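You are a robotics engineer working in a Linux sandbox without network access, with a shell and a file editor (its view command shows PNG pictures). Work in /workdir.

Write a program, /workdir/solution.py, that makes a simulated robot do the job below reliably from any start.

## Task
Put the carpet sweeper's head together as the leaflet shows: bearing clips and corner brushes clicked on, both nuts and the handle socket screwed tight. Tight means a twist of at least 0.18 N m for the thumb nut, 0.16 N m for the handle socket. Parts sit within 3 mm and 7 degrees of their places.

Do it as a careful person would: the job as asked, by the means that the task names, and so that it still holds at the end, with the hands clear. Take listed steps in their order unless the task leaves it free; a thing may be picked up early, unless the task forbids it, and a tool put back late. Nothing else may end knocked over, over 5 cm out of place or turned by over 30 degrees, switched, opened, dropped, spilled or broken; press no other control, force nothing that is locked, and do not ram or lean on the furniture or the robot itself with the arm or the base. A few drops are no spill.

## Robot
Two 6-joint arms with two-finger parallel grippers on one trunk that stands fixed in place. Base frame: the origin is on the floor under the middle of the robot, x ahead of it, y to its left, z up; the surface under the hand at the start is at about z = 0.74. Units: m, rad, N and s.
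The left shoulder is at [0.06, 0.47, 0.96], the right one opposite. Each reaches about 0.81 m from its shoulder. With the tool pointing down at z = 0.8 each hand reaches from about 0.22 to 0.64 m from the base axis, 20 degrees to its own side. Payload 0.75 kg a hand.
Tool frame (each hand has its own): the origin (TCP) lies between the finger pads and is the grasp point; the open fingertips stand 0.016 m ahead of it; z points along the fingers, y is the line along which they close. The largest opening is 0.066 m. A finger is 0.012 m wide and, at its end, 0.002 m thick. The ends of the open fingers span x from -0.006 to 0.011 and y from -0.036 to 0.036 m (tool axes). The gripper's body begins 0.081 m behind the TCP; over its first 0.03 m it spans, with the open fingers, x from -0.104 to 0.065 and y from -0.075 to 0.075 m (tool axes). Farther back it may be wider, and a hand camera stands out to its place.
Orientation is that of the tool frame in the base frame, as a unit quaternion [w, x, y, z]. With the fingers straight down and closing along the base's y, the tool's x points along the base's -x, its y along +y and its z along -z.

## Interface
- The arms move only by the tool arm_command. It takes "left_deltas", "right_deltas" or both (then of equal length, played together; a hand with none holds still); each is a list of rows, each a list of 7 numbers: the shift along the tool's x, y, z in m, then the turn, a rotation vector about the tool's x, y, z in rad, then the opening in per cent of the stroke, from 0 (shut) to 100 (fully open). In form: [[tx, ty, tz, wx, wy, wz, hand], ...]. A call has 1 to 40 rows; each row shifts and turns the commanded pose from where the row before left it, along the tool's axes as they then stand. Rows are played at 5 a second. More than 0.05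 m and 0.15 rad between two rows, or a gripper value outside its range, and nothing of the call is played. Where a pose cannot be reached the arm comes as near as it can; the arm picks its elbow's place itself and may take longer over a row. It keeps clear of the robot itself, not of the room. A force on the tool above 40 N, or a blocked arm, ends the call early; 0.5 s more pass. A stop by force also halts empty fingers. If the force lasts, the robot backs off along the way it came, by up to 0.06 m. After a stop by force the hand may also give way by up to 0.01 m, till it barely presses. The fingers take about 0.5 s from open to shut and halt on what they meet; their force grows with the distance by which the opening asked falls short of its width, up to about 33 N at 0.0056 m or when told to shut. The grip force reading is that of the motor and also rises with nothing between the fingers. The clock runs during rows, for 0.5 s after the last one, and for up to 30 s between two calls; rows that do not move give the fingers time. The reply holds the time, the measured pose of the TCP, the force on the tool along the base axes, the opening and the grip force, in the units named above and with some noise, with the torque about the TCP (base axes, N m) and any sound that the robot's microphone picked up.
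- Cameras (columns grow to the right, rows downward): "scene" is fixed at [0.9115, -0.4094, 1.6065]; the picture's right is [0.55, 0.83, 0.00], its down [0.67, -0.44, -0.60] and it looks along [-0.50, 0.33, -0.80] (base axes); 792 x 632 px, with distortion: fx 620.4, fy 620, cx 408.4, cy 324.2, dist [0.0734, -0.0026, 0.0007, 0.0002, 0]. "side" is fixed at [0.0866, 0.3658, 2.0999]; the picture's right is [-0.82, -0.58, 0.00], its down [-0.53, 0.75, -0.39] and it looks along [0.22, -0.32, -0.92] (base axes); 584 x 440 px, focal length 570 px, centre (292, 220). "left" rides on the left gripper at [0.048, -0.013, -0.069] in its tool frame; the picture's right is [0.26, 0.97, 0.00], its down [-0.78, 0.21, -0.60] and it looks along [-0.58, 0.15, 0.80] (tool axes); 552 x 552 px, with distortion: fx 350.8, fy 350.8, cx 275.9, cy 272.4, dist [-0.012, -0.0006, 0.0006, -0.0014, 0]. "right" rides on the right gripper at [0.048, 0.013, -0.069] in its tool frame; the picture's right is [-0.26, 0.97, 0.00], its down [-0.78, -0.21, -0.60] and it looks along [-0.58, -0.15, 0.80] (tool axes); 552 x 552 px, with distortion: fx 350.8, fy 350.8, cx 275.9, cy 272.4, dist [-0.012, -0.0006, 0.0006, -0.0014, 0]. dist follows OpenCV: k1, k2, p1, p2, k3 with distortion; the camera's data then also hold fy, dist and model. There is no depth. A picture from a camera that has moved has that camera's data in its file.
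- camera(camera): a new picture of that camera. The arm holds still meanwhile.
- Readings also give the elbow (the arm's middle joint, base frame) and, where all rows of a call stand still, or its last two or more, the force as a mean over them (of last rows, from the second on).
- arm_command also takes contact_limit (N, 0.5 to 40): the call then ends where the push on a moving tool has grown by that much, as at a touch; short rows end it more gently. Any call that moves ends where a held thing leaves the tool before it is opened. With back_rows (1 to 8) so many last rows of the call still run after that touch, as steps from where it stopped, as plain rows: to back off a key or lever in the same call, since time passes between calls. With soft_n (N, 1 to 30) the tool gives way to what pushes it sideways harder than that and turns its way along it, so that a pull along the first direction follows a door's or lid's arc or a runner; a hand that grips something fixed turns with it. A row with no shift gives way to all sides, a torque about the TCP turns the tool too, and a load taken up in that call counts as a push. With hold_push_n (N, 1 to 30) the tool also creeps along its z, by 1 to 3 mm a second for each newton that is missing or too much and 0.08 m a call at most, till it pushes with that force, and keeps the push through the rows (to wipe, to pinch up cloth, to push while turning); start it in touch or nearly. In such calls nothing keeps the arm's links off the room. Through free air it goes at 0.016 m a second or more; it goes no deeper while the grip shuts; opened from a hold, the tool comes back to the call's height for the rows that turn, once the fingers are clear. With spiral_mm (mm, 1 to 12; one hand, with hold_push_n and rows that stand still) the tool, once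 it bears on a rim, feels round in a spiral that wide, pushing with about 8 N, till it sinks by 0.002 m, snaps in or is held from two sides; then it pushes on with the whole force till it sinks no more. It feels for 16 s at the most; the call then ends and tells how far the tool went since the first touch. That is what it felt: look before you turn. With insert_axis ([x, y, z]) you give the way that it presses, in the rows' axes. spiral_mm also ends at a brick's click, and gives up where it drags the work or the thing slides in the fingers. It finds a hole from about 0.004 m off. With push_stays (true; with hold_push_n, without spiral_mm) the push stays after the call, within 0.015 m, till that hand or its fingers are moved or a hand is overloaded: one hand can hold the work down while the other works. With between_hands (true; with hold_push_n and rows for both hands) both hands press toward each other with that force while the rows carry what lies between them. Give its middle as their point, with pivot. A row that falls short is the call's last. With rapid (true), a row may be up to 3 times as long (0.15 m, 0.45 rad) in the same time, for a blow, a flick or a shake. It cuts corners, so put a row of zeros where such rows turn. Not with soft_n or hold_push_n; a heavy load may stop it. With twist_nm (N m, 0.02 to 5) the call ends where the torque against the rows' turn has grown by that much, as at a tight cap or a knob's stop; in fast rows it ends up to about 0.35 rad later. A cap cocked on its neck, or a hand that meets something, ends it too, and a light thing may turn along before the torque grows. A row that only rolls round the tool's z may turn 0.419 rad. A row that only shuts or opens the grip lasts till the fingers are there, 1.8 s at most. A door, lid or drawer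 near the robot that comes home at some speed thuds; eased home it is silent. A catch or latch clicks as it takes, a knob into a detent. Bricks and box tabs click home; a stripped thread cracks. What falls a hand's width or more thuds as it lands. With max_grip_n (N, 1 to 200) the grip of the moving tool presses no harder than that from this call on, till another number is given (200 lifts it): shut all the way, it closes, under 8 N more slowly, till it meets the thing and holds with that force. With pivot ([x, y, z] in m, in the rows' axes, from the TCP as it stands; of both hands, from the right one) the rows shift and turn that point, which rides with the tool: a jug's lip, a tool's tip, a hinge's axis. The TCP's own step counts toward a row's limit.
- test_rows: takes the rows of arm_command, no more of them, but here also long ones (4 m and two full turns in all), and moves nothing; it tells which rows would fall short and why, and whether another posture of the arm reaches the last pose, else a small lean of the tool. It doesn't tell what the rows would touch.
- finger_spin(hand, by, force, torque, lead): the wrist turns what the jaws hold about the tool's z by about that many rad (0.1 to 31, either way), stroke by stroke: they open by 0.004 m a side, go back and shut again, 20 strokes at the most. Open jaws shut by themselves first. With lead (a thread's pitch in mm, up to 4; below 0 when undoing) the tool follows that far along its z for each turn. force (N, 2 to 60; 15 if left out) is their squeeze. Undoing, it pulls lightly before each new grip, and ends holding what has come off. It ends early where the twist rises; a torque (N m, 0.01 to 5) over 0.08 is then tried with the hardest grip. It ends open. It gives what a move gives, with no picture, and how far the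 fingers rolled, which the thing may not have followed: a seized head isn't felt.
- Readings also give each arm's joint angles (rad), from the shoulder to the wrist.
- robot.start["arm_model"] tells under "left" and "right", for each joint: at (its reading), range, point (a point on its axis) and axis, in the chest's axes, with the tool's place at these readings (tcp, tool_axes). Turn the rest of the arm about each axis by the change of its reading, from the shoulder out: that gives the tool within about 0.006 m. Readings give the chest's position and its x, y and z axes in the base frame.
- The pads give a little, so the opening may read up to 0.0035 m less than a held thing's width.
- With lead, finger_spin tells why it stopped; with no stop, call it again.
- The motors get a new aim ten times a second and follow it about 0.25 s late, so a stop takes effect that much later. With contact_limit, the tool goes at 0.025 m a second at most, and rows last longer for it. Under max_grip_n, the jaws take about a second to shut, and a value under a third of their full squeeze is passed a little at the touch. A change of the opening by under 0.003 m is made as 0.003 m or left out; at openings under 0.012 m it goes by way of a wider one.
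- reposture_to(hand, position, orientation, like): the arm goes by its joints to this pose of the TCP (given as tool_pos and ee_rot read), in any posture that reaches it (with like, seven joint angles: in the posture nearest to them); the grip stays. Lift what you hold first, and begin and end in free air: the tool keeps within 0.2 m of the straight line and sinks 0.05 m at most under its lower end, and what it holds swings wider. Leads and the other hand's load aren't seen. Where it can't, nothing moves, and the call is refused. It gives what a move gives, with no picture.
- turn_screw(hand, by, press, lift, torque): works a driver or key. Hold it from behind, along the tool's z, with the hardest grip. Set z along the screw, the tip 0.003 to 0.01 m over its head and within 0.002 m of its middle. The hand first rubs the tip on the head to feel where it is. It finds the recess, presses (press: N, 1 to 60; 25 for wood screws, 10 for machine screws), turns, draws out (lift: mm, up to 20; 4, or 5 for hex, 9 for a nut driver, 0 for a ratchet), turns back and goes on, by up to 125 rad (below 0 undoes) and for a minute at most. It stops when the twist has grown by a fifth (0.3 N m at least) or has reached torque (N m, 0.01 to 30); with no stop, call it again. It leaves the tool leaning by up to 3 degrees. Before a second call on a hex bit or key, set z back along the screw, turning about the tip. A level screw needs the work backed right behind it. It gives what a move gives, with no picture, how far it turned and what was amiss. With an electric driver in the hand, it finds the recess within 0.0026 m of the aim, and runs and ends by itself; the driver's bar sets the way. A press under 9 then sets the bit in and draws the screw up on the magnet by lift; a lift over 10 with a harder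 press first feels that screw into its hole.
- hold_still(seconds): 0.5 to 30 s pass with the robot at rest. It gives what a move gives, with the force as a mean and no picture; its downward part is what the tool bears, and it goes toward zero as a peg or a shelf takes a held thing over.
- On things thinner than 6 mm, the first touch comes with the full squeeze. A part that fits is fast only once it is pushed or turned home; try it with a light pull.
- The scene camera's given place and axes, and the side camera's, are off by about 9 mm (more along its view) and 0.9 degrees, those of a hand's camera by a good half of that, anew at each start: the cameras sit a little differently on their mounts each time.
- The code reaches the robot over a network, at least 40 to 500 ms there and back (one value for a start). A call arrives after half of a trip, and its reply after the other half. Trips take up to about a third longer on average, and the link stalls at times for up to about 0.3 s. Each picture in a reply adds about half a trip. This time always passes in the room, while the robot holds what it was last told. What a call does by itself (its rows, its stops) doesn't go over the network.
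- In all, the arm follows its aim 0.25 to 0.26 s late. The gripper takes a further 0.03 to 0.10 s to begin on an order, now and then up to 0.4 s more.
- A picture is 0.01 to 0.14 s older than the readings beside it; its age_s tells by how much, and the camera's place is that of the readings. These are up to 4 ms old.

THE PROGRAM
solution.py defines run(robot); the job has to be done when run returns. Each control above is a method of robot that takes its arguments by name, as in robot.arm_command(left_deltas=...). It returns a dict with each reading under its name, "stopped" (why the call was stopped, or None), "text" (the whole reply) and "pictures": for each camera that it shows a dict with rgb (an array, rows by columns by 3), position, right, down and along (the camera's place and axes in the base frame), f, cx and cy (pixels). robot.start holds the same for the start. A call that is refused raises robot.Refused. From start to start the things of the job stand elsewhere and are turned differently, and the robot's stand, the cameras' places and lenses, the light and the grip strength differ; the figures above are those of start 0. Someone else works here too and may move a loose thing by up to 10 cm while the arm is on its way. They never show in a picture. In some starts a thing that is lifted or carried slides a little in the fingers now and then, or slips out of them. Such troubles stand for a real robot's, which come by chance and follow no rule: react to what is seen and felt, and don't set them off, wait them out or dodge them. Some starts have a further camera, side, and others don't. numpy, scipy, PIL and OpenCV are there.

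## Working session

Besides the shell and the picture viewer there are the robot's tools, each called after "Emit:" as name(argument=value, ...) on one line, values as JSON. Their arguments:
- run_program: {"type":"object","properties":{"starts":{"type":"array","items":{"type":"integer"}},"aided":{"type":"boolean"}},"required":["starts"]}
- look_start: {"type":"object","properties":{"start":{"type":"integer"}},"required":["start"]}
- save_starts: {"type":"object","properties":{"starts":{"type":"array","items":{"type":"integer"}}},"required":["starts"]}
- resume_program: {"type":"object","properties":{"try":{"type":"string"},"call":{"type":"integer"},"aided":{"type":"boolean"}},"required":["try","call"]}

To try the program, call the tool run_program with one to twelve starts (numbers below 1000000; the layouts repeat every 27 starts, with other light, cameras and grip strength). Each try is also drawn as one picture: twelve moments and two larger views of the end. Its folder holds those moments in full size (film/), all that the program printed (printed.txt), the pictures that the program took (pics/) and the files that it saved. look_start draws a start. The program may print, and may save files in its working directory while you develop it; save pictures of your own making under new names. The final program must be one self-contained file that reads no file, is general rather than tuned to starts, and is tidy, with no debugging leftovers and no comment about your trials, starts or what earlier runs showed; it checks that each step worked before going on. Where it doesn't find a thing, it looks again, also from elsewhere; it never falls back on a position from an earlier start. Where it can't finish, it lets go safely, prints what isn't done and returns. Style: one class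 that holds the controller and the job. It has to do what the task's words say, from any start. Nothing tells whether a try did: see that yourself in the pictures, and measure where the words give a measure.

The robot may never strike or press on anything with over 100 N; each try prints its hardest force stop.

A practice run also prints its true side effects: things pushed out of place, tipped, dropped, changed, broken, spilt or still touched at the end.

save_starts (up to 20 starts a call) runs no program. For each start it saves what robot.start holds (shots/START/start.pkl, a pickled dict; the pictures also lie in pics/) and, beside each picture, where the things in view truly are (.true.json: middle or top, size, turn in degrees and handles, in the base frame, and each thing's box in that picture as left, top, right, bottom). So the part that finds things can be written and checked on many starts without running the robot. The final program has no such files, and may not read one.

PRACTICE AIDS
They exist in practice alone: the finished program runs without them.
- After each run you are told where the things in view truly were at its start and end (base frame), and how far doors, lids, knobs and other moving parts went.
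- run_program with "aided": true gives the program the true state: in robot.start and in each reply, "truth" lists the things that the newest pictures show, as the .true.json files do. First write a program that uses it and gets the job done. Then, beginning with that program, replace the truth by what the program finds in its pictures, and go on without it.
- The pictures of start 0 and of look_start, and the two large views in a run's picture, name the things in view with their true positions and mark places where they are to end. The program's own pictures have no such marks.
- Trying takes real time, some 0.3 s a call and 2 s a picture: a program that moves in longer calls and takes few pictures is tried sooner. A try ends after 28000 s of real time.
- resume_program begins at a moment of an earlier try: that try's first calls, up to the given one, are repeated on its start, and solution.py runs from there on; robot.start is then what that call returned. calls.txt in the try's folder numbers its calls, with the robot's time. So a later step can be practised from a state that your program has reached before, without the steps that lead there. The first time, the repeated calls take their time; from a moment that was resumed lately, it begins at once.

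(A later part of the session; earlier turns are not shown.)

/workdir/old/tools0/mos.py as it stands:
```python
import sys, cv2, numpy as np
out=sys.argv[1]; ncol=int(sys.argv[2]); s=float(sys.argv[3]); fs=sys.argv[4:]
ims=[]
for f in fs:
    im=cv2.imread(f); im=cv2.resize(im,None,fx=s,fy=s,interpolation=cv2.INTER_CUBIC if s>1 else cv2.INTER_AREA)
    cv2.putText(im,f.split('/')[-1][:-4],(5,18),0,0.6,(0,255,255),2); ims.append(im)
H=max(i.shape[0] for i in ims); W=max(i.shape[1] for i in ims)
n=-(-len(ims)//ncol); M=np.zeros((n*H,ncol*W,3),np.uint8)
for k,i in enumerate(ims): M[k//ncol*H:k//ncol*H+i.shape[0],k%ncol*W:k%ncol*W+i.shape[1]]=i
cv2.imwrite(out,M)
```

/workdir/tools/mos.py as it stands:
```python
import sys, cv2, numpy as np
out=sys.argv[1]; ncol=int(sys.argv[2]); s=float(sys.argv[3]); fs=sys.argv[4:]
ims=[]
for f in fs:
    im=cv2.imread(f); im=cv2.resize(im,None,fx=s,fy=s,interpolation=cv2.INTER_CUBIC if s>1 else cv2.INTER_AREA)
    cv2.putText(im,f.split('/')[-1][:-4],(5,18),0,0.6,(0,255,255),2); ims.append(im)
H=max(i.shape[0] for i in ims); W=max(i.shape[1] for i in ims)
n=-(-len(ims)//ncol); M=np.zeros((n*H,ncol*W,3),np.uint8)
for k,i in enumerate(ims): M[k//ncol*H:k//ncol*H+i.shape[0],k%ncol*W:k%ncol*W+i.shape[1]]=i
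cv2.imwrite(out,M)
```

```bash
cd /workdir; cat src/sight.py src/seek.py
```

```text
import collections
from scipy.spatial.transform import Rotation
from belief import *
from vision import *
from models import *
from detect import *

HANDS = ('right', 'left')
OPEN = 0.066  # the widest opening of the fingers
WOUND = -2.65  # the angle of the last joint at which a stroke of screwing begins
PITCH = 0.001  # of the threads
TIGHT = 0.28  # N m as read: the twist that is asked, the friction of the wrist and a margin
COMPLIANCE = np.array([3.5, 3.55, 2, 9, 6, 9]) / 1000  # how far each joint gives, in rad per N m

# The distance and the line of sight of each round of a search.
SWEEPS = (0.3, [0.15, 0, -1]), (0.25, [0.3, 0.4, -1]), (0.2, [0, -0.4, -1]), (0.3, [0.4, -0.2, -1]), (0.2, [-0.2, 0.2, -1])

# Where each camera is meant to sit on its hand.
LENS = {hand: pose([0.0478, s * 0.0128, -0.0692], rot(rotvec(np.array(
    [[-s * 0.2557, 0.9667, 0], [-0.776, -s * 0.205, -0.5966], [-0.5766, -s * 0.1535, 0.8025]]).T)))
    for hand, s in zip(HANDS, (1, -1))}

# A hand takes a part, with the tool at grip in the part's axes, and brings it to goal. Seat is None if that is on the mat.
Move = collections.namedtuple('Move', 'hand grip width goal seat')


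class Trouble(Exception):
    """A step didn't go as planned."""


class Missing(Trouble):
    """A part is nowhere to be seen."""


class Sight:
    def __init__(self, robot):
        self.robot, self.reply, self.belief = robot, robot.start, Belief()
        self.focus, self.missed_at, self.anywhere, self.anyhow = None, None, False, False
        self.tint, self.astray = dict.fromkeys(HANDS), set(HANDS)
        self.rng = np.random.default_rng(0)
        reset = self.belief.reset
        self.board = Body('board', np.eye(4), shape=SHAPES['board'])
        place = pose([-0.56, 0.025, -0.748])
        vague = spread([0.07, 0.07, 0.006], [0.003, 0.003, 0.05])
        self.base = reset(Body('base', place), carried(place) @ vague @ carried(place).T)
        self.room = Body('room', np.eye(4), shape=SHAPES['room'])
        self.platform = Body('platform', np.eye(4), self.base, SHAPES['platform'])
        self.frame = reset(Body('frame', np.eye(4), shape=SHAPES['frame']), spread([7e-4, 7e-4, 2e-4], [0.001, 0.001, 0.005]))
        self.arm, self.lens, self.palm, self.fingers = {}, {}, {}, {}
        self.parts = [reset(Part(name), spread(0.1, 1)) for name, kind in KINDS.items() for _ in kind.seats]
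        for hand in HANDS:
            arm = self.arm[hand] = reset(Arm(hand, self.base, ik(hand, self.measured(hand))), Arm.DOUBT)
            self.lens[hand] = reset(Body('lens', LENS[hand], arm), spread([0.0035, 0.0035, 0.006], 0.006))
            self.palm[hand] = Body('palm', np.eye(4), arm, SHAPES['palm'])
            self.fingers[hand] = [Body('finger', np.eye(4), arm, SHAPES[side]) for side in BOTH]
        self.take(robot.start)

    def measured(self, hand):
        return pose(self.reply[hand + '_tool_pos'], quat_matrix(self.reply[hand + '_ee_rot']))

    def listen(self, reply):
        """Counts the clicks that the part in focus makes."""
        if self.focus:
            self.focus.clicks += sum(reply['text'].partition('heard:')[2].count(sound) for sound in ('snap', 'click'))
        return reply

    def take(self, reply):
        """Takes in the readings of a reply."""
        self.reply = self.listen(reply)
        for hand in HANDS:
            self.belief.move(self.arm[hand], ik(hand, self.measured(hand)))
            for finger, side in zip(self.fingers[hand], BOTH):
                finger.local = pose([0, side * reply[hand + '_width'] / 2, 0])
        return reply

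    def bodies(self):
        hands = [body for hand in HANDS for body in (*self.fingers[hand], self.palm[hand])]
        return [self.board, self.frame, *(part for part in self.parts if part.known), *hands, self.room, self.platform]

    def picture(self, hand):
        return View(self.listen(self.robot.camera(camera=hand))['pictures'][hand], self.lens[hand], self.tint[hand])

    def standing_parts(self):
        return [part for part in self.parts if part.known and part.parent not in self.arm.values()]

    def scene(self):
        """The board and all that stands on it as one body, and the other bodies."""
        things = [self.board, self.frame, *self.standing_parts()]
        return Body('scene', np.eye(4), shape=Group(things)), [body for body in self.bodies() if body not in things]

    def align(self, view, body, least=0.3, slack=None, loose=None):
        """Corrects the belief by the body's edges, if enough of them are found; gives their share.

        With slack, the body (or else the loose one) may have been moved by about that much, if that fits clearly better.
        """
        J, others = self.belief.jacobian(body, view.lens), [b for b in self.bodies() if b is not body]
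        before = J @ self.belief.P @ J.T + spread(1.5e-4, 0.001)
        step, after, support = view.fit(body, others, before)
        if slack is not None and support is not None:
            share = J[:, self.belief.at[loose or body]]
            wider = before + share @ slack @ share.T
            moved = view.fit(body, others, wider)
            if (moved[2] or 0) > max(support + (0.12 if loose else 0.04), least):
                self.belief.loosen(loose or body, slack)
                before, (step, after, support) = wider, moved
        if support is not None and support > least:
            self.belief.update(J, before, step, after)
        return support

    def find_lens(self, view, hand):
        """Finds how the camera sits on its mount from the outline of the fingers."""
        shifts = np.mgrid[-12:12.1:1.5, -12:12.1:1.5, -18:18.1:3].reshape(3, -1).T / 1000
        grey, score = cv2.GaussianBlur(view.hue[..., 2], (0, 0), 1.5), 0
        for finger in self.fingers[hand]:
            edges = Edges(view, finger.shape, finger.T, self.fingers[hand], most=60)
            out = edges.normal * np.diff((edges.sides() != DARK) * 1.0, axis=0).T
            uv = view.pixels(edges.X - shifts[:, None])
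            score += np.clip(sample(grey, uv + 4 * out) - sample(grey, uv - 4 * out), -0.2, 0.4).sum(1)
        J = self.belief.jacobian(view.lens, self.arm[hand])[:3]
        self.belief.measure(J, shifts[score.argmax()], np.diag([0.002, 0.002, 0.003]) ** 2)
        for finger in self.fingers[hand]:
            self.align(view, finger)

    def guess_board(self, view, hand, doubt):
        """The step, within a doubt, by which the board agrees best with the colours of its mat and of the frame."""
        uv = view.grid(14)
        uv = uv[np.isinf(view.cast(self.fingers[hand], view.rays(uv))[0])]
        like = np.exp(likeness(sample(view.hue, uv)[:, None], np.arange(12)))
        shares = np.full((3, 12), 0.02)
        shares[0, [TABLE, DARK, MAT]], shares[1, MAT], shares[2, [DARK, MAT]] = (0.6, 0.2, 0.003), 0.8, (0.7, 0.1)
        worth = np.log(like @ shares.T / like.sum(1, keepdims=True) + 0.01)
        centre, width, rays, eye = np.zeros(6), 2 * doubt, view.rays(uv), view.T[:3, 3]
        for count in (1500, 600) + (300,) * 8:
            steps = self.rng.multivariate_normal(centre, width, count)
            R = Rotation.from_rotvec(steps[:, 3:]).as_matrix()
            d, e = rays @ R, (eye - steps[:, None, :3]) @ R
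            mat, top = (np.abs(e[..., :2] + d[..., :2] * (z - e[..., 2:]) / np.minimum(d[..., 2:], -0.01) - [x, 0])
                        for x, z in ((-0.06, 0), (0, 0.025)))
            area = np.where((top < (0.098, 0.107)).all(2), 2, (mat < (0.18, 0.44)).all(2))
            score = worth[np.arange(len(uv)), area].sum(1) / 6 - ((steps @ np.linalg.inv(doubt)) * steps).sum(1) / 2
            best = steps[np.argsort(-score)[:40]]
            centre, width = best.mean(0), 1.3 * np.cov(best.T) + 0.1 * width
        return centre

    def find_board(self, view, hand, least, landmark):
        """Searches a view widely for the scene. If it and a landmark in it agree better than least, the arm is placed anew."""
        J, arm, (scene, others) = self.belief.jacobian(self.board, view.lens), self.arm[hand], self.scene()
        play = J[:, self.belief.at[arm]] @ arm.DOUBT @ J[:, self.belief.at[arm]].T
        doubt = J @ self.belief.P @ J.T + play

        def fit(T):
            for slack in (play / 2 + spread(0.004, 0.01), spread(0.003, 0.015)):
                step, left, support = view.fit(Body('', T, shape=scene.shape), others, slack)
                T = T @ step_of(step)
            rest = [Body('', T, shape=scene.shape), *others]
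            if Edges(view, landmark, T, rest).count < 100:
                return 0, T, None
            firm = np.linalg.inv(left) - np.linalg.inv(slack) + np.eye(6)
            return min(support or 0, view.fit(Body('', T, shape=landmark), rest, spread(0.001, 0.005))[2] or 0), T, firm

        steps = [self.guess_board(view, hand, doubt), np.zeros(6), *self.rng.multivariate_normal(np.zeros(6), doubt, 8)]
        support, T, firm = max((fit(step_of(step)) for step in steps), key=lambda found: found[0])
        if support > least:
            self.belief.loosen(arm, arm.DOUBT / 4)
            self.belief.loosen(self.base, self.shove())
            camera, noise = inv(T) @ view.T, np.linalg.inv(firm) + spread(0.002, 0.005)
            for _ in range(2):
                self.belief.measure(self.belief.jacobian(self.board, view.lens), gap(np.eye(4), view.T @ inv(camera)), noise)
        return support > least

    def orient(self, hand):
        """Takes a picture with a hand of which little is known, and finds from the frame where the hand stands."""
        self.tint[hand] = None
        view = self.picture(hand)
        self.find_lens(view, hand)
        if self.find_board(view, hand, 0.45, self.frame.shape):
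            self.align(view, self.board)
            self.align(view, self.frame)
            self.tint[hand] = view.tint
            self.astray.discard(hand)

    def place(self, view, hand):
        """Whether the view agrees with where the hand is thought to stand, if need be after a search."""
        scene, others = self.scene()
        if Edges(view, scene.shape, scene.T, others).count < 60 or (self.align(view, scene, 1) or 0) > 0.55:
            return True
        agreement = self.align(view, scene, 0.5, self.shove(), self.base) or 0
        if agreement > 0.5:
            return True
        return self.find_board(view, hand, max(0.5, agreement + 0.08), Group([self.board, self.frame])) or agreement > 0.38

    def shove(self):
        """By how much the base may seem to have moved when the board was pushed."""
        return carried(self.base.T) @ spread([0.003, 0.003, 5e-4], [0.001, 0.001, 0.008]) @ carried(self.base.T).T

    def see(self, hand):
        """Takes a picture and corrects the belief by all that it shows."""
        self.check_load(hand)
        view = self.picture(hand)
        if self.reply[hand + '_width'] > 0.02:
            for finger in self.fingers[hand]:
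                self.align(view, finger, 0.45)
        view.placed = self.place(view, hand)
        self.astray = self.astray - {hand} if view.placed else self.astray | {hand}
        if view.placed:
            if (self.align(view, self.board, 0.6) or 1) <= 0.6:
                self.align(view, self.board, 0.4, self.shove(), self.base)
            self.align(view, self.frame, 0.4)
        for part in sorted((part for part in self.parts if part.known), key=lambda part: -part.shape.radius):
            self.belief.loosen(part, spread(5e-5, 5e-4))
            self.track(view, part)
        return view

    def track(self, view, part):
        """Follows a part in a view. The socket's seams tell which way round it lies."""
        slack = None
        if part.parent in self.arm.values():
            slack = carried(part.local) @ spread([0.003, 2e-4, 0.003], [0.01, 0.12, 0.01]) @ carried(part.local).T
        elif part.threaded:
            slack = spread([3e-4, 3e-4, 0.003], 0.002, part.T)
        elif part is self.focus:
            slack = spread([0.003, 0.003, 0.001], [0.03, 0.03, 0.08], part.T)
        before, part.support = part.support, self.align(view, part, 0.4 if part.parent else 0.48, slack)
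        if part.parent in self.arm.values() and (part.support or 1) < max((before or 0) - 0.1, 0.5):
            self.swivel(view, part, slack)
        if (part.support or 0) > 0.48 and not part.parent:
            self.settle(part)
            if part.kind == 'socket':
                turned = part.T @ pose(R=rx(np.pi))
                part.sense += view.seams(part.T) - view.seams(turned)
                if part.sense < 0:
                    part.local, part.sense = turned, -part.sense
                    self.belief.reset(part, spread(0.001, 0.02))

    def swivel(self, view, part, slack):
        """Looks whether a held part has swung round between the fingers."""
        pinch, others = pose([0.003, 0, 0.012]), [body for body in self.bodies() if body is not part]
        turned = [pinch @ pose(R=ry(angle)) @ inv(pinch) @ part.local for angle in (-0.7, -0.35, 0.35, 0.7)]
        fits = [view.fit(Body('', local, part.parent, part.shape), others, slack) for local in turned]
        (step, _, support), local = max(zip(fits, turned), key=lambda pair: pair[0][2] or 0)
        if (support or 0) > max(part.support + 0.08, 0.5):
            part.local = local @ step_of(step)
            self.belief.reset(part, slack / 4 + spread(1e-4, 0.001))
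            part.support = self.align(view, part, 0.4)

    def settle(self, part):
        """A part that seems to lie about flat on the mat or on the table does lie flat there."""
        flat = lying_flat(part.kind, part.T, 0.0025)
        if flat is not None:
            rows = np.kron(np.eye(2), flat[:3, :3])[2:5]
            self.belief.measure(rows @ self.belief.jacobian(part), rows @ gap(part.T, flat), np.diag([2e-4, 0.004, 0.004]) ** 2)

    def adopt(self, part, T, view, doubt=0.002):
        """Takes the part to lie at T, where the view shows it."""
        if part.kind == 'roller':
            T = T @ pose(R=ry(math.atan2(T[2, 0], T[2, 2])))
        part.parent, part.local, part.known, part.sense = None, T, True, 0.0
        self.belief.reset(part, spread(doubt, min(25, 1 / part.shape.radius) * doubt))
        self.settle(part)
        self.track(view, part)

    def choose(self, pool, lost, least=0.75):
        """Gives each lost part the best of the pool's poses that no other part takes up."""
        chosen = {}
        for grade, kind, T in sorted(pool, key=lambda entry: -entry[0]):
            part = next((part for part in lost if part.kind == kind and part not in chosen), None)
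            body = Body(kind, T, shape=SHAPES[kind])
            taken = [other for _, other in chosen.values()] + [other for other in self.parts if other.known]
            if part and grade > least and not any(body.overlaps(other) for other in taken):
                chosen[part] = grade, body
        return chosen

    def within(self, P):
        """Whether points are over the table where parts are laid out; once one was not there, anywhere over it."""
        x, y, _ = np.moveaxis(apply(inv(self.room.T), P), -1, 0)
        far, left = (np.where(np.abs(y) > 0.27, 0.3, 0.2), 0.66) if self.anywhere else (0.132, 0.46)
        return (x > -0.29) & (x < far) & (y > -0.66) & (y < left) | (on_mat(P) > -0.01)

    def stock(self, view, pool, lost):
        """Adds to the pool where the view may show the lost parts, the large ones first."""
        for large in (True, False):
            kinds = {part.kind for part in lost if (part.shape.radius > 0.04 or part.kind == 'wheel') == large}
            if kinds:
                found = [body for _, body in self.choose(pool, lost).values() if body.kind not in kinds and not large]
                search = Search(view, self.bodies() + found, self.anyhow)
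                for kind in sorted(kinds):
                    for cradle in (T for T in KINDS[kind].cradles if view.shows(view.project(T[:3, 3]))):
                        grade, T = search.grade(kind, cradle)
                        if grade > 0.7 + 0.16 * search.fallen and math.dist(T[:3, 3], cradle[:3, 3]) < 0.005:
                            pool.append((grade, kind, T) if KINDS[kind].stands else (grade + 0.3, kind, cradle))
                    for seat in (T for T in KINDS[kind].seats if search.fallen and view.shows(view.project(T[:3, 3]))):
                        for height in (0, KINDS[kind].entry / 2):
                            grade, T = search.grade(kind, pose([0, 0, height]) @ self.frame.T @ seat)
                            pool.append((grade, kind, T))
                    if self.anywhere or KINDS[kind].stands:
                        pool += [(grade, kind, T) for grade, T in search.find(kind, self.within)]
from plan import *


class Seek(Plan):
    def look_at(self, point, distance, along=-UP):
        """A view of the point by the hand that gets there best; None if neither gets one that shows where it is."""
        options = [self.viewpoint(hand, point, distance, unit(along)) for hand in HANDS if not self.load(hand)]
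        for cost, hand, q in sorted(options, key=lambda option: option[0]):
            if cost < np.inf:
                self.opening[hand] = OPEN
                with contextlib.suppress(Trouble):
                    self.travel(hand, q)
                    if (view := self.see(hand)).placed:
                        return view

    def reorient(self):
        """Lets each hand that has lost its bearings look at the frame."""
        for hand in [hand for hand in HANDS if hand in self.astray]:
            point, self.opening[hand] = self.rng.normal(size=3) * [0.03, 0.03, 0], OPEN
            cost, _, q = self.viewpoint(hand, point, 0.3, unit([0.5, -SHOULDER[hand][1], -1]))
            if cost < np.inf:
                self.travel(hand, q)
                self.orient(hand)
            if hand in self.astray:
                raise Trouble(f'the {hand} camera does not find the board')

    def lost(self):
        return [part for part in self.parts if not part.known]

    def examine(self, kind, T):
        """Looks closely, from up to three sides, at where a part of this kind seems to be, and adopts what lies there."""
        radius, point, searches, pool, fallen = SHAPES[kind].radius, T[:3, 3], [], [], self.anyhow
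        kinds = sorted({part.kind for part in self.lost() if part.kind == kind or max(radius, part.shape.radius) < 0.035})
        side = np.array([0.8, 0.6 * np.sign(-point[1] - 0.05), 0])
        for enough in (1.3, 1.1, 0.72 if fallen else 0.85):
            view = self.look_at(point, 0.13 + 1.2 * radius, 0.45 * side - UP)
            side = rz(2.2) @ side
            if view is None or not kinds:
                continue
            searches.append(Search(view, self.bodies(), fallen))
            pool += [(kind, T)] * (kind in kinds)
            pool += [(name, found[1]) for name in kinds for found in searches[-1].find(name, nearby(point, radius + 0.025), 2, 3)]
            graded = []
            for name, pose_found in pool:
                fits = [search.grade(name, pose_found, fallen) for search in searches]
                graded.append((np.mean([fit[0] for fit in fits]), name, fits[-1][1]))
            chosen = self.choose(graded, self.lost(), 0.65 if fallen else 0.75)
            if not chosen and len(searches) > 1 or max((entry[0] for entry in graded), default=0) < 0.45:
                return
            for part, (grade, body) in list(chosen.items())[:1]:
                if grade > enough:
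                    askew = fallen and lying_flat(part.kind, body.T, 0.0025) is None
                    self.adopt(part, body.T, view, 0.005 if askew else 0.002)
                    return askew and self.look_at(body.T[:3, 3], 0.13 + 1.2 * radius, 0.45 * side - UP)

    def seek(self):
        """Looks over the table for the lost parts; then from other sides, anywhere and in any pose."""
        centre = np.array([-0.1, -0.25, 0]) if self.missed_at is None else self.missed_at * [1, 1, 0]
        for number, (distance, along) in enumerate(SWEEPS):
            if not self.lost():
                return
            self.anywhere, self.anyhow = self.anywhere or number > 0, self.anyhow or number > 2
            spots, examined = np.mgrid[-0.27:0.3:0.03, -0.63:0.64:0.03, :1].reshape(3, -1).T, []
            spots = spots[self.within(spots)]
            while len(spots) and self.lost():
                first = spots[(np.linalg.norm(spots - centre, axis=1) - 3 * np.minimum(on_mat(spots) + 0.05, 0)).argmin()]
                middle = spots[np.linalg.norm(spots - first, axis=1) < distance / 2].mean(0)
                view = self.look_at(middle, distance, along)
                seen = (np.linalg.norm(spots - middle, axis=1) < 0.06) | np.all(spots == first, axis=1)
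                if view:
                    rays, uv = spots + 0.01 * UP - view.T[:3, 3], view.project(spots)
                    hidden = view.cast([body for body in self.bodies() if body.parent in self.arm.values()], rays, -0.006)[0] < 1
                    central = np.all(np.abs(uv - view.c) < 0.43 * view.size, axis=1)
                    seen |= ~hidden & central & (np.linalg.norm(rays, axis=1) < 1.5 * distance)
                    self.take_stock(view, examined)
                spots = spots[~seen]
        if self.lost():
            raise Missing(f'the {self.lost()[0].kind} is not to be found')

    def take_stock(self, view, examined):
        """Adopts the lost parts that the view shows in their cradles, and examines the others that it may show."""
        pool, loose = [], []
        self.stock(view, pool, self.lost())
        for part, (grade, body) in self.choose(pool, self.lost(), 0.58 if self.anyhow else 0.75).items():
            if any(T is body.local for T in KINDS[part.kind].cradles):
                self.adopt(part, body.T, view, 0.0007)
            elif grade > 0.75 or all(math.dist(body.T[:3, 3], point) > 0.02 for point in examined):
                loose.append(body)
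        for body in loose:
            if not any(body.overlaps(part) for part in self.parts if part.known):
                examined.append(body.T[:3, 3])
                self.examine(body.kind, body.T)
```

View /workdir/runs/050_start317/film.png

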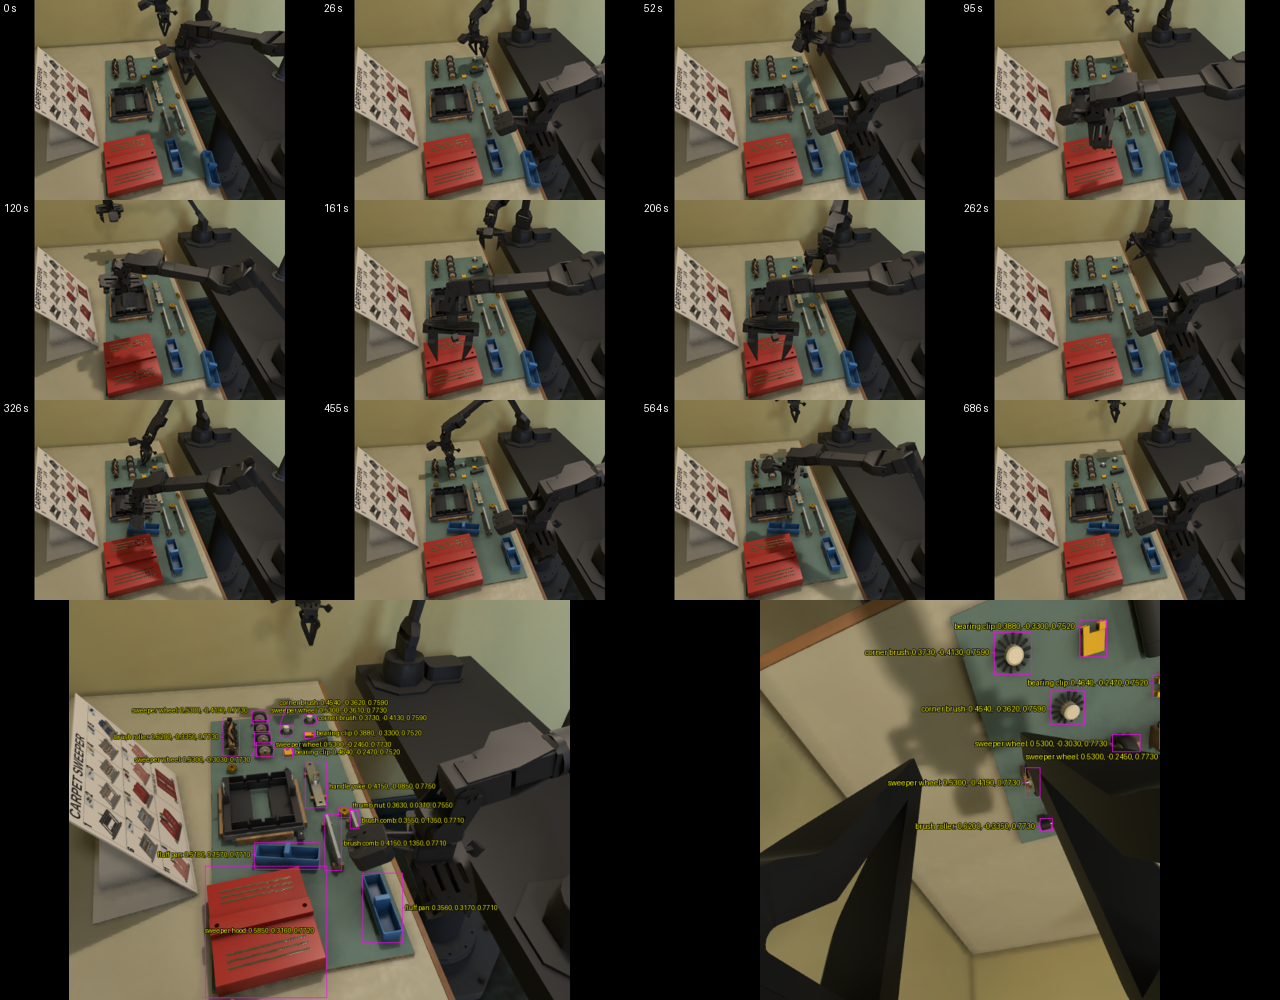

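```bash
cd /workdir; ls runs/050_start317/pics/*.png | xargs -n1 basename | tr '\n' ' '; P=runs/050_start317/pics; python tools/mos.py v/a.png 3 0.8 $P/329_left.png $P/318_*.png $P/322_*.png $P/326_*.png $P/310_left.png $P/000_left.png; cat tools/go.sh; cat src/dev.py; cat src/tracer.py
```

```text
000_left.png 000_right.png 000_scene.png 000_side.png 003_right.png 004_left.png 010_right.png 014_right.png 018_right.png 021_right.png 025_right.png 029_right.png 033_right.png 037_right.png 043_left.png 046_left.png 050_left.png 054_right.png 058_right.png 062_right.png 065_right.png 070_left.png 074_right.png 078_left.png 082_left.png 085_left.png 089_left.png 092_left.png 096_left.png 099_right.png 103_right.png 106_right.png 110_right.png 113_right.png 117_right.png 120_right.png 124_right.png 127_right.png 131_right.png 134_right.png 138_right.png 141_left.png 145_left.png 150_right.png 153_right.png 156_right.png 160_left.png 162_left.png 164_left.png 166_left.png 172_left.png 174_left.png 179_left.png 182_right.png 184_right.png 186_right.png 188_right.png 194_right.png 196_right.png 201_right.png 205_right.png 207_right.png 210_right.png 215_right.png 217_right.png 222_right.png 225_right.png 227_right.png 229_right.png 233_left.png 241_left.png 246_right.png 248_right.png 250_right.png 253_left.png 262_left.png 267_right.png 269_right.png 271_right.png 274_left.png 283_left.png 287_right.png 289_right.png 291_right.png 295_left.png 303_left.png 308_right.png 310_right.png 312_right.png 315_left.png 324_left.png 328_right.png 330_right.png 332_right.png 335_left.png 344_left.png 348_right.png 350_right.png 352_right.png 356_left.png 364_left.png 368_right.png 371_right.png 373_right.png 376_left.png #!/bin/bash
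# go.sh "args to session"
cat > /workdir/solution.py <<F
import sys; sys.path.insert(0,'/workdir/src')
from tracer import *
def run(robot): session(robot,$1)
F
import pickle, time
import numpy as np
from kin import *
np.set_printoptions(precision=4,suppress=True,linewidth=170)
CAM={'left':pose([0.0478,-0.0128,-0.0692],np.array([[0.2557,0.9667,0],[-0.776,0.205,-0.5966],[-0.5766,0.1535,0.8025]]).T),
     'right':pose([0.0478,0.0128,-0.0692],np.array([[-0.2557,0.9667,0],[-0.776,-0.205,-0.5966],[-0.5766,-0.1535,0.8025]]).T)}
for h in CAM: CAM[h][:3,:3]=rot(rotvec(CAM[h][:3,:3]))
HULL=np.array([[x,y,z] for x in(-0.104,0.065) for y in(-.075,.075) for z in(-.081,-.13)]+[[0,.036,.016],[0,-.036,.016]])
def tool(p,tilt,head,roll=0):
    "tool leaning by tilt toward heading; roll 0: camera underneath"
    return pose(p,rz(head)@ry(np.pi-tilt)@rz(roll))
def reachable(h,T,m=0.598):
    q=ik(h,T)
    return q is not None and stretch(h,T)<m and np.all(q>LOW+.05) and np.all(q<HIGH-.05) and q[4]>0.15
def look_pose(h,target,dirn,dist,zmin=0.85):
    best=None; rng=np.random.default_rng(0); target=np.array(target); dirn=unit(dirn)
    for i in range(6000):
        a=unit(dirn+rng.normal(size=3)*rng.choice([.05,.2,.5])); d=dist*np.exp(rng.normal()*.2)
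        r=rng.uniform(-np.pi,np.pi)
        x=unit(np.cross(a,[.01,.02,1])); R=np.array([x,np.cross(a,x),a]).T@rz(r)@rx(-0.25)
        T=pose(target-a*d,R)@inv(CAM[h])
        if apply(T,HULL)[:,2].min()<zmin or not reachable(h,T): continue
        q=ik(h,T)
        c=(1-a@dirn)*8+np.log(d/dist)**2*4+0.01*q[5]**2+0.02*q[3]**2
        if best is None or c<best[0]: best=(c,T)
    return best[1]
class Dev:
    def __init__(s,robot):
        s.robot=robot; s.r=robot.start; s.log=[]; s.g={}
        s.cmd={h:s.meas(h) for h in('left','right')}
        for h in s.cmd: s.g[h]=min(100,s.r[h+'_width']/0.066*100)
    def meas(s,h): return pose(s.r[h+'_tool_pos'],quat_matrix(s.r[h+'_ee_rot']))
    def qm(s,h): return np.delete(s.r[h+'_joint angles'],2)*SIGN[h]
    def rows(s,h,Ts,g):
        rows=[];C=s.cmd[h]
        for T in Ts:
            D=inv(C)@T; rows.append([float(x) for x in [*D[:3,3],*rotvec(D[:3,:3]),g]]); C=T
        return rows
    def play(s,h,Ts,g=None,quiet=False,**kw):
        if g is not None: s.g[h]=g
        for i in range(0,len(Ts),40):
            rows=s.rows(h,Ts[i:i+40],s.g[h])
            s.r=s.robot.arm_command(**{h+'_deltas':rows},**kw); s.cmd[h]=Ts[i:i+40][-1]
            s.log.append(dict(kind='move',h=h,cmd=s.cmd[h],r={k:v for k,v in s.r.items() if k!='pictures'}))
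            if 'now the measured' in s.r['text']:
                for k in s.cmd: s.cmd[k]=s.meas(k)
            if s.r['stopped']: break
        M=s.meas(h)
        if not quiet: print(h,'t',s.r['time'],'at',M[:3,3],'err',(M[:3,3]-s.cmd[h][:3,3])*1e3,np.degrees(rotvec(M[:3,:3]@s.cmd[h][:3,:3].T)).round(2),'F',s.r[h+'_force'],'w',s.r[h+'_width'],s.r['stopped'] or '',s.extra())
        return s.r
    def extra(s):
        std=('time','left_','right_','chest','left joints','right joints')
        return [l for l in s.r['text'].split('\n') if not l.startswith(std)]
    def joint(s,h,T,g=None,**kw):
        q0=ik(h,s.cmd[h]); q1=ik(h,T); n=1
        while True:
            Ts=[fk(h,q0+(q1-q0)*(i+1)/n) for i in range(n)]
            r=np.array(s.rows(h,Ts,0))
            if np.linalg.norm(r[:,:3],axis=1).max()<0.04 and np.linalg.norm(r[:,3:6],axis=1).max()<0.14: break
            n+=1
        return s.play(h,Ts+[Ts[-1]],g,**kw)
    def line(s,h,T,g=None,step=0.02,hold=1,**kw):
        A=s.cmd[h]; w=rotvec(A[:3,:3].T@T[:3,:3]); d=T[:3,3]-A[:3,3]
        n=int(max(np.linalg.norm(d)/step,np.linalg.norm(w)/0.12))+1
        Ts=[pose(A[:3,3]+d*(i+1)/n,A[:3,:3]@rot(w*(i+1)/n)) for i in range(n)]
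        return s.play(h,Ts+[T]*hold,g,**kw)
    def pic(s,c,tag=''):
        r=s.robot.camera(camera=c); p=r['pictures'][c]
        s.log.append(dict(kind='pic',c=c,tag=tag,pic=p,r={k:v for k,v in s.r.items() if k!='pictures'},truth=r.get('truth')))
        return p
    def save(s): pickle.dump(s.log,open('log.pkl','wb'))
"""Development only: traces the job, saves snapshots and checkpoints."""
import pickle, os, time, traceback, io, functools
from work import *
np.set_printoptions(precision=1,suppress=True,linewidth=200)
NAMES={id(s):k for k,s in SHAPES.items()}
class P(pickle.Pickler):
    def persistent_id(s,o):
        if isinstance(o,Shape): return ('s',NAMES[id(o)])
        if isinstance(o,Link): return ('r',0)
class U(pickle.Unpickler):
    def find_class(s,m,n):
        return super().find_class(m,n)
    def persistent_load(s,p): return SHAPES[p[1]] if p[0]=='s' else None
def dump(o,f): P(open(f,'wb')).dump(o)
def load(f):
    r=U(open(f,'rb')).load(); j=r[0]
    j.anywhere=getattr(j,'anywhere',j.missed_at is not None); j.anyhow=getattr(j,'anyhow',j.anywhere)
    if not hasattr(j,'tint'):
        j.tint,j.astray=dict.fromkeys(HANDS),set()
        for h,n in zip(HANDS,(3,4)): j.tint[h]=View(U(open(os.path.dirname(f)+f'/{n}.pkl','rb')).load()[2]['pictures'][h],None).tint
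    return r
G=dict(n=0,t=0,depth=0,out=None,snap=True,truth={},job=None)
def say(*a):
    if G['out']: print(f"{G['n']:4d} {G['t']:5.0f} "+' '*G['depth'],*a,file=G['out'],flush=True)
STD=('stops so far','time','left_','right_','chest','left joints','right joints')
class Link:
    def __init__(s,robot): s.robot=robot; s.start=robot.start; s.Refused=robot.Refused
    def __getattr__(s,name):
        def call(**kw):
            if time.time()>G.get('end',1e99): raise KeyboardInterrupt('real time')
            r=getattr(s.robot,name)(**kw); G['n']+=1; G['t']=r.get('time',G['t'])
            G['truth']=r.pop('truth',None) or G['truth']
            if name=='camera': G['pic']=r
            else:
                r.pop('pictures',None)
                if G['job'] and name=='arm_command' and not r['stopped']: pickle.dump([(h,G['job'].aim[h].copy(),{k[len(h)+1:]:v for k,v in r.items() if k.startswith(h)}) for h in HANDS if h+'_deltas' in kw],open('mech.pkl','ab'))
                ex=[l for l in r['text'].split('\n') if not l.startswith(STD)]
                if ex: say('!!',name,' | '.join(ex)[:420].replace('; the commanded pose is now the measured one',''),*[(r[h+'_moment'],r[h+'_width']) for h in HANDS if h+'_deltas' in kw and 'twist_nm' in kw])
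                if name=='finger_spin': say('spin',{k:kw[k] for k in kw if k!='hand'},*[np.array(r[kw['hand']+k]).round(n).tolist() for k,n in (('_tool_pos',4),('_force',0),('_moment',2),('_width',4),('_joint angles',2))],r['stopped'])
            return r
        return call
def mm(T): return (T[:3,3]*1e3).round(1)
def deg(R): return np.degrees(rotvec(R[:3,:3])).round(1)
def tilt(T): return round(math.degrees(math.acos(min(1,abs(T[2,2])))))
def seat_error(j,p):
    k=KINDS[p.kind]; M=inv(j.frame.T)@p.T
    S=min((S@t for S in k.seats for t in k.turns),key=lambda S:math.dist(S[:3,3],M[:3,3])*50+np.linalg.norm(gap(S,M)[3:]))
    return f'{(M[:3,3]-S[:3,3])*1e3} {deg(M[:3,:3]@S[:3,:3].T)}'
def brief(a):
    if isinstance(a,Part): return a.kind if not a.known else f'{a.kind}@{mm(a.T).round()}t{tilt(a.T)}'
    if isinstance(a,Move): return f'{a.hand[0]}>{mm(a.goal).round()}'+('SEAT' if a.seat is not None else '')
    if isinstance(a,np.ndarray): return str(mm(a).round() if a.shape==(4,4) else (a*1e3).round())
    if isinstance(a,float): return f'{a:.4f}'
    return '' if callable(a) or isinstance(a,(View,Body)) else str(a)
def traced(name,before=True,after=None):
    f=getattr(Job,name)
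    def g(s,*a,**k):
        if before: say(name,*map(brief,a))
        G['depth']+=before; t=time.process_time()
        try: r=f(s,*a,**k)
        except Trouble as e:
            if not getattr(e,'told',0):
                say('TROUBLE',e); e.told=1; G['setbacks']=G.get('setbacks',99)-1
                if G['setbacks']<0: raise KeyboardInterrupt('too many')
            raise
        finally: G['depth']-=before
        if after: after(s,r,time.process_time()-t,*a)
        return r
    setattr(Job,name,g)
def seen(s,v,t,hand):
    p=s.load(hand) or getattr(s,'focus',None); txt=''
    if p is not None and p.known:
        txt=f'{p.kind} s{p.support or 0:.2f} '
        near=min(math.dist(S[:2,3],p.T[:2,3]) for S in KINDS[p.kind].seats)<.012
        txt+='err '+seat_error(s,p) if near else f'{mm(p.T)} t{tilt(p.T)}'
        if p.parent in s.arm.values(): txt+=f' in hand {mm(p.local)}'
    low=[f'{q.kind}:{q.support:.2f}' for q in s.parts if q.known and q.support is not None and q.support<.45 and q is not p]
    say('see',hand[0],'' if v.placed else 'UNPLACED',f"S{G.pop('scene',0) or 0:.2f} b{G.get('board') or 0:.2f} f{G.get('frame') or 0:.2f}",txt,*low)
def aligned(s,r,t,view,body,*a): G[body.kind]=r
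def moved(s,r,t,hand,T,*a):
    say('shift',hand[0],'miss',(s.arm[hand].T[:3,3]-T[:3,3])*1e3,'F',np.array(s.reply[hand+'_force']).round(),'w%.1f'%(s.reply[hand+'_width']*1e3),seat_error(s,p) if (p:=s.load(hand)) and min(math.dist(S[:2,3],p.T[:2,3]) for S in KINDS[p.kind].seats)<.012 else '')
def hook():
    for n in ('pick','put','insert','release','clear_way','tidy','install','seek','examine','adopt','screw','thread','withdraw','put_away','touch','fasten','feel','engage'):
        if hasattr(Job,n): traced(n)
    traced('plan',False,lambda s,m,t,p,*a:(say('plan',brief(p),*([brief(m),'lean',tilt(p.T@m.grip),tilt(m.goal@m.grip),'goal tilt',tilt(m.goal)] if m else ['NONE']),'cpu %.1f'%t)))
    traced('see',False,seen); traced('align',False,aligned); traced('shift',False,moved)
    traced('press',False,lambda s,f,t,h,T,F:say('pressed',h[0],F,'felt %.0f'%f)); traced('stroke',False,lambda s,f,t,p,firm:say('stroke','FIRM'*firm,f,seat_error(s,p),'s%.2f'%(p.support or 0),[(x['centre'],x['yaw']) for x in G['truth'] if 'nut' in x['name']]))
    traced('wrench',False,lambda s,f,t,h,p:say('twist %.2f'%f,s.reply[h+'_width']))
    traced('roll',False,lambda s,f,t,h,a,*r:a>WOUND and say('roll',f,s.reply[h+'_force'],s.reply[h+'_moment'],'q6 %.2f'%s.arm[h].q[5],'w',s.reply[h+'_width'],s.reply[h+'_gripper_force']))
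    traced('grip',False,lambda s,w,t,h,o:say('grip',h[0],'%.1f -> %.1f'%(o*1e3,w*1e3)))
    traced('swivel',False,lambda s,r,t,v,p,*a:say('swivel',p.kind,'%.2f'%(p.support or 0),deg(p.local)))
    traced('find_board',False,lambda s,r,t,v,h,*a:say('find_board',h,r,'cpu %.1f'%t))
    traced('choose',False,lambda s,c,t,*a:G.update(chosen=c))
    traced('stock',False,lambda s,c,t,v,pool,lost,*a:say('stock cpu %.1f'%t,*[f'{p.kind}{mm(b.T).round()}:{g:.2f}' for p,(g,b) in s.choose(pool,lost).items()]))
    pic=Job.picture
    def picture(s,hand):
        v=pic(s,hand)
        if G['snap'] and G['out']: dump((s,hand,G['pic'],G['truth']),f"snap/{G['n']}.pkl")
        return v
    Job.picture=picture
def dropper(job,kinds):
    travel=Job.travel; dropped=set(); rng=np.random.default_rng(int(os.getcwd().split('start')[-1].split('_')[0]))
    def t(s,hand,goal):
        p=s.load(hand)
        if p and id(p) not in dropped and p.kind in kinds and G.get('step',0)>=3:
            dropped.add(id(p)); path=s.route(hand,goal); k=int(rng.integers(3,max(4,int(.7*len(path)))))
            s.drive({hand:path[:k]},learn=0); say('DROP',brief(p),k,len(path))
            s.grip(hand,min(OPEN,s.held+.008)); s.robot.hold_still(seconds=.5); s.grip(hand,0)
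            raise Trouble('dropped')
        return travel(s,hand,goal)
    Job.travel=t
GROUPS=[(4,5,6),(7,8,9,10),(11,12,13,14),(15,16,17,5),(18,19,20,22),(6,7,11,15)]
def session(robot,resume=None,until=99,extra=None,snap=True,skip=(),minutes=45,setbacks=4,drops=False):
    if isinstance(drops,(tuple,list)): drops=int(os.getcwd().split('start')[-1].split('_')[0]) in drops
    if drops:
        g=GROUPS[int(os.getcwd().split('start')[-1].split('_')[0])%6]; skip=[i for i in range(4,23) if i not in g]; until=30
    G['end']=time.time()+60*minutes; G['setbacks']=setbacks
    hook(); G['out']=open('trace.txt','w'); G['snap']=snap; os.makedirs('snap',exist_ok=True); link=Link(robot); first=0
    if resume:
        X=int(os.getcwd().split('start')[-1].split('_')[0]); run,step=resume[X] if isinstance(resume,dict) else resume
        if isinstance(step,tuple): job=load(f'/workdir/runs/{run:03d}_start{X}/snap/{step[0]}.pkl')[0]; G['n'],first=step; job.robot=link; G['job']=job; job.seek()
        else: job,first,G['n']=load(f'/workdir/runs/{run:03d}_start{X}/snap/step{step}.pkl'); job.robot=link
    else: job=Job(link)
    G['job']=job
    if drops: dropper(job,list(KINDS))
    for p in job.parts: p.clicks=getattr(p,'clicks',0); p.threaded=getattr(p,'threaded',None)
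    try:
        for i,(f,*a) in enumerate(job.steps()):
            if first<=i<until and i+1 not in skip:
                G['step']=i
                if drops:
                    G['setbacks']=setbacks
                    try: ok=job.persist(f,*a)
                    except KeyboardInterrupt as e:
                        if 'real' in str(e): raise
                        ok=False
                    if not ok:
                        say('== FAILED step',i+1); G['setbacks']=setbacks; job.withdraw()
                        job.parts=[p for p in job.parts if p.known]
                        for p in job.parts:
                            if p.kind==a[0] and not p.done and p is job.focus: p.done=True
                else: assert job.persist(f,*a)
                dump((job,i+1,G['n']),f'snap/step{i+1}.pkl'); say('== step',i+1,'call',G['n'])
        if extra: extra(job)
        if until>50: job.finish(); say('== finished')
    except BaseException:
        say(' | '.join(l.strip()[-70:] for l in traceback.format_exc().split('\n') if 'tracer' not in l and '^' not in l and 'f(s,*a' not in l)[-600:])[ WARN:0@0.007] global loadsave.cpp:275 findDecoder imread_('runs/050_start317/pics/329_left.png'): can't open/read file: check file path/integrity
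Traceback (most recent call last):
  File "/workdir/tools/mos.py", line 5, in <module>
    im=cv2.imread(f); im=cv2.resize(im,None,fx=s,fy=s,interpolation=cv2.INTER_CUBIC if s>1 else cv2.INTER_AREA)
                         ~~~~~~~~~~^^^^^^^^^^^^^^^^^^^^^^^^^^^^^^^^^^^^^^^^^^^^^^^^^^^^^^^^^^^^^^^^^^^^^^^^^^^^
cv2.error: OpenCV(4.12.0) /io/opencv/modules/imgproc/src/resize.cpp:4208: error: (-215:Assertion failed) !ssize.empty() in function 'resize'
```

View /workdir/v/a.png

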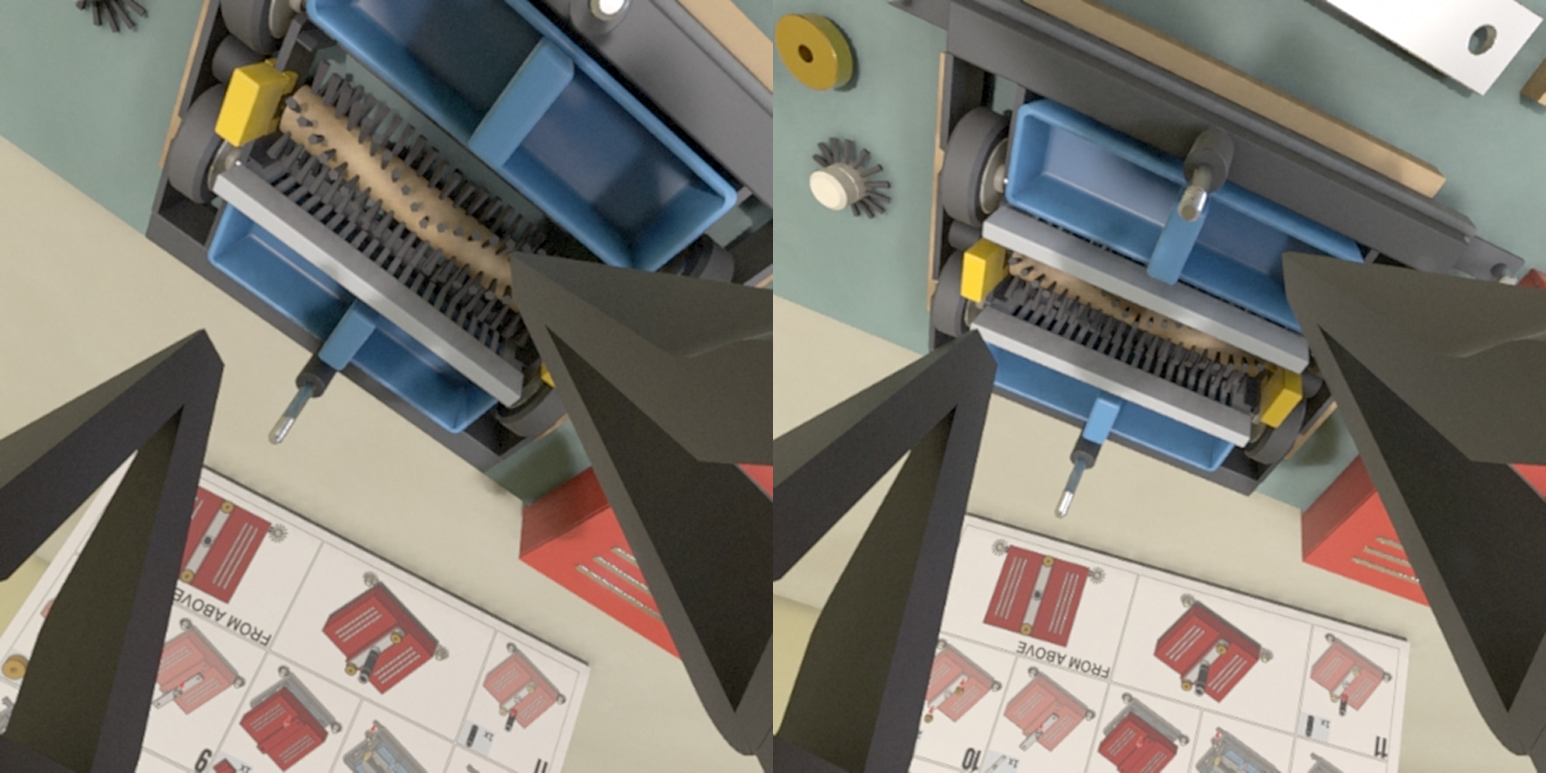

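View /workdir/runs/050_start321/film.png

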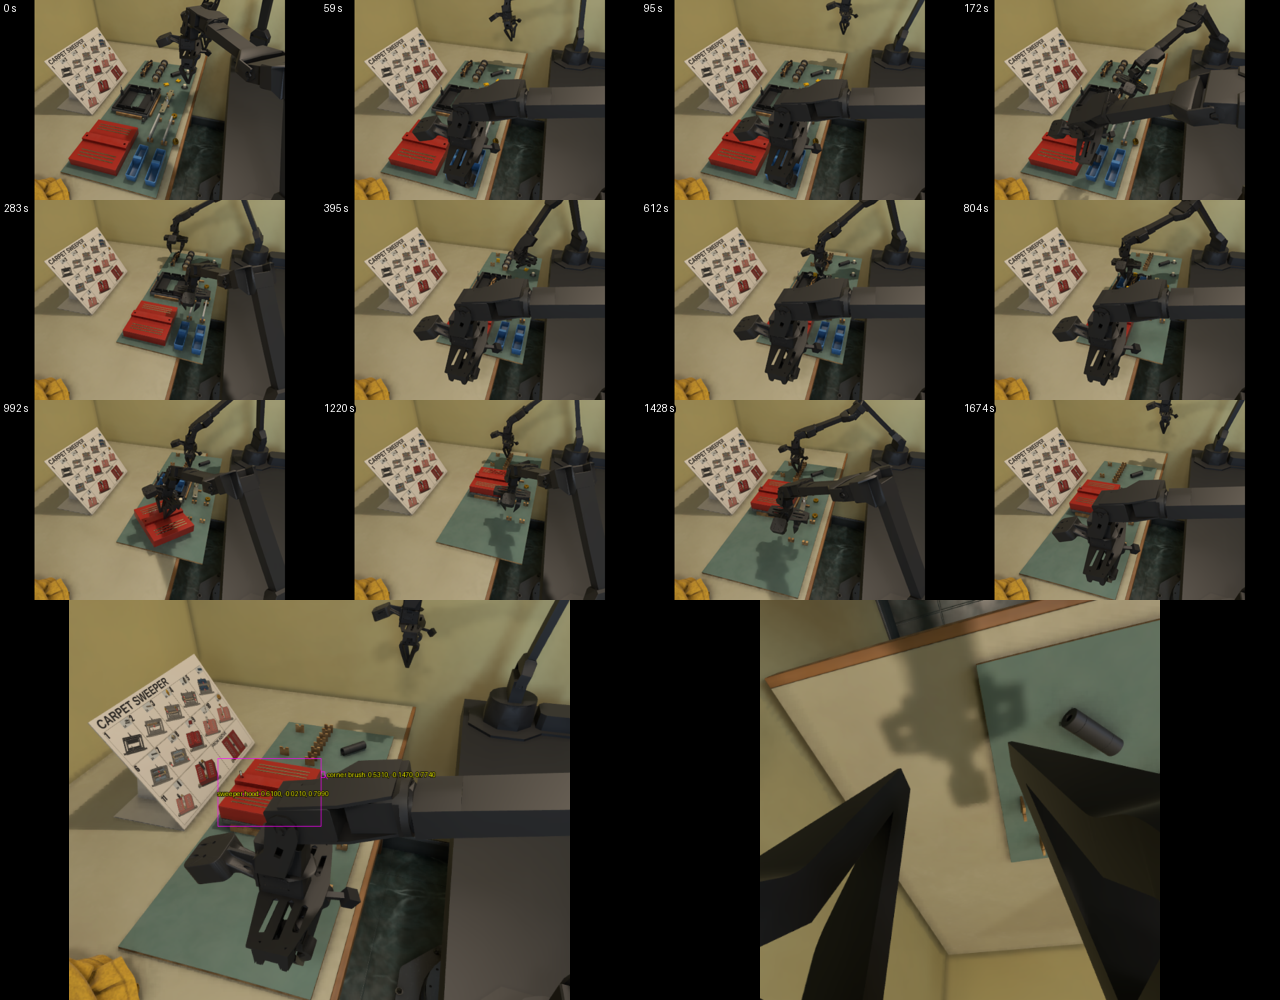

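```bash
cd /workdir; P=runs/050_start317/pics; python tools/mos.py v/a.png 3 0.9 $P/233_left.png $P/241_left.png $P/253_left.png $P/376_left.png $P/229_right.png $P/000_left.png; ls runs/050_start321/pics/*.png | xargs -n1 basename | tail -130 | tr '\n' ' '
```

```text
560_right.png 562_right.png 564_right.png 569_right.png 571_right.png 573_right.png 577_right.png 581_right.png 584_right.png 586_right.png 588_right.png 593_right.png 595_right.png 598_right.png 601_right.png 604_right.png 606_right.png 610_left.png 613_left.png 626_right.png 628_left.png 631_left.png 633_left.png 635_left.png 637_left.png 639_left.png 641_left.png 643_left.png 649_left.png 651_left.png 655_left.png 659_right.png 661_right.png 663_right.png 665_right.png 667_right.png 669_right.png 671_right.png 673_right.png 678_right.png 680_right.png 682_right.png 689_right.png 692_right.png 695_right.png 697_right.png 699_right.png 702_left.png 704_left.png 706_left.png 716_right.png 719_left.png 724_right.png 726_right.png 728_right.png 731_left.png 733_left.png 735_left.png 745_right.png 747_left.png 750_right.png 752_right.png 754_right.png 757_left.png 759_left.png 761_left.png 773_right.png 775_left.png 780_right.png 782_right.png 784_right.png 787_left.png 789_left.png 791_left.png 802_right.png 805_left.png 808_right.png 810_right.png 812_right.png 815_left.png 817_left.png 819_left.png 829_right.png 831_left.png 836_right.png 838_right.png 840_right.png 843_left.png 845_left.png 847_left.png 859_right.png 861_left.png 864_right.png 866_right.png 868_right.png 871_left.png 873_left.png 875_left.png 886_right.png 888_left.png 893_right.png 895_right.png 897_right.png 900_left.png 903_left.png 905_left.png 916_right.png 918_left.png 921_right.png 923_right.png 925_right.png 928_left.png 930_left.png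 932_left.png 943_right.png 945_left.png 950_right.png 953_right.png 955_right.png 958_left.png 960_left.png 962_left.png 973_right.png 975_left.png 978_right.png 980_right.png 982_right.png 985_left.png 987_left.png 989_left.png 
```

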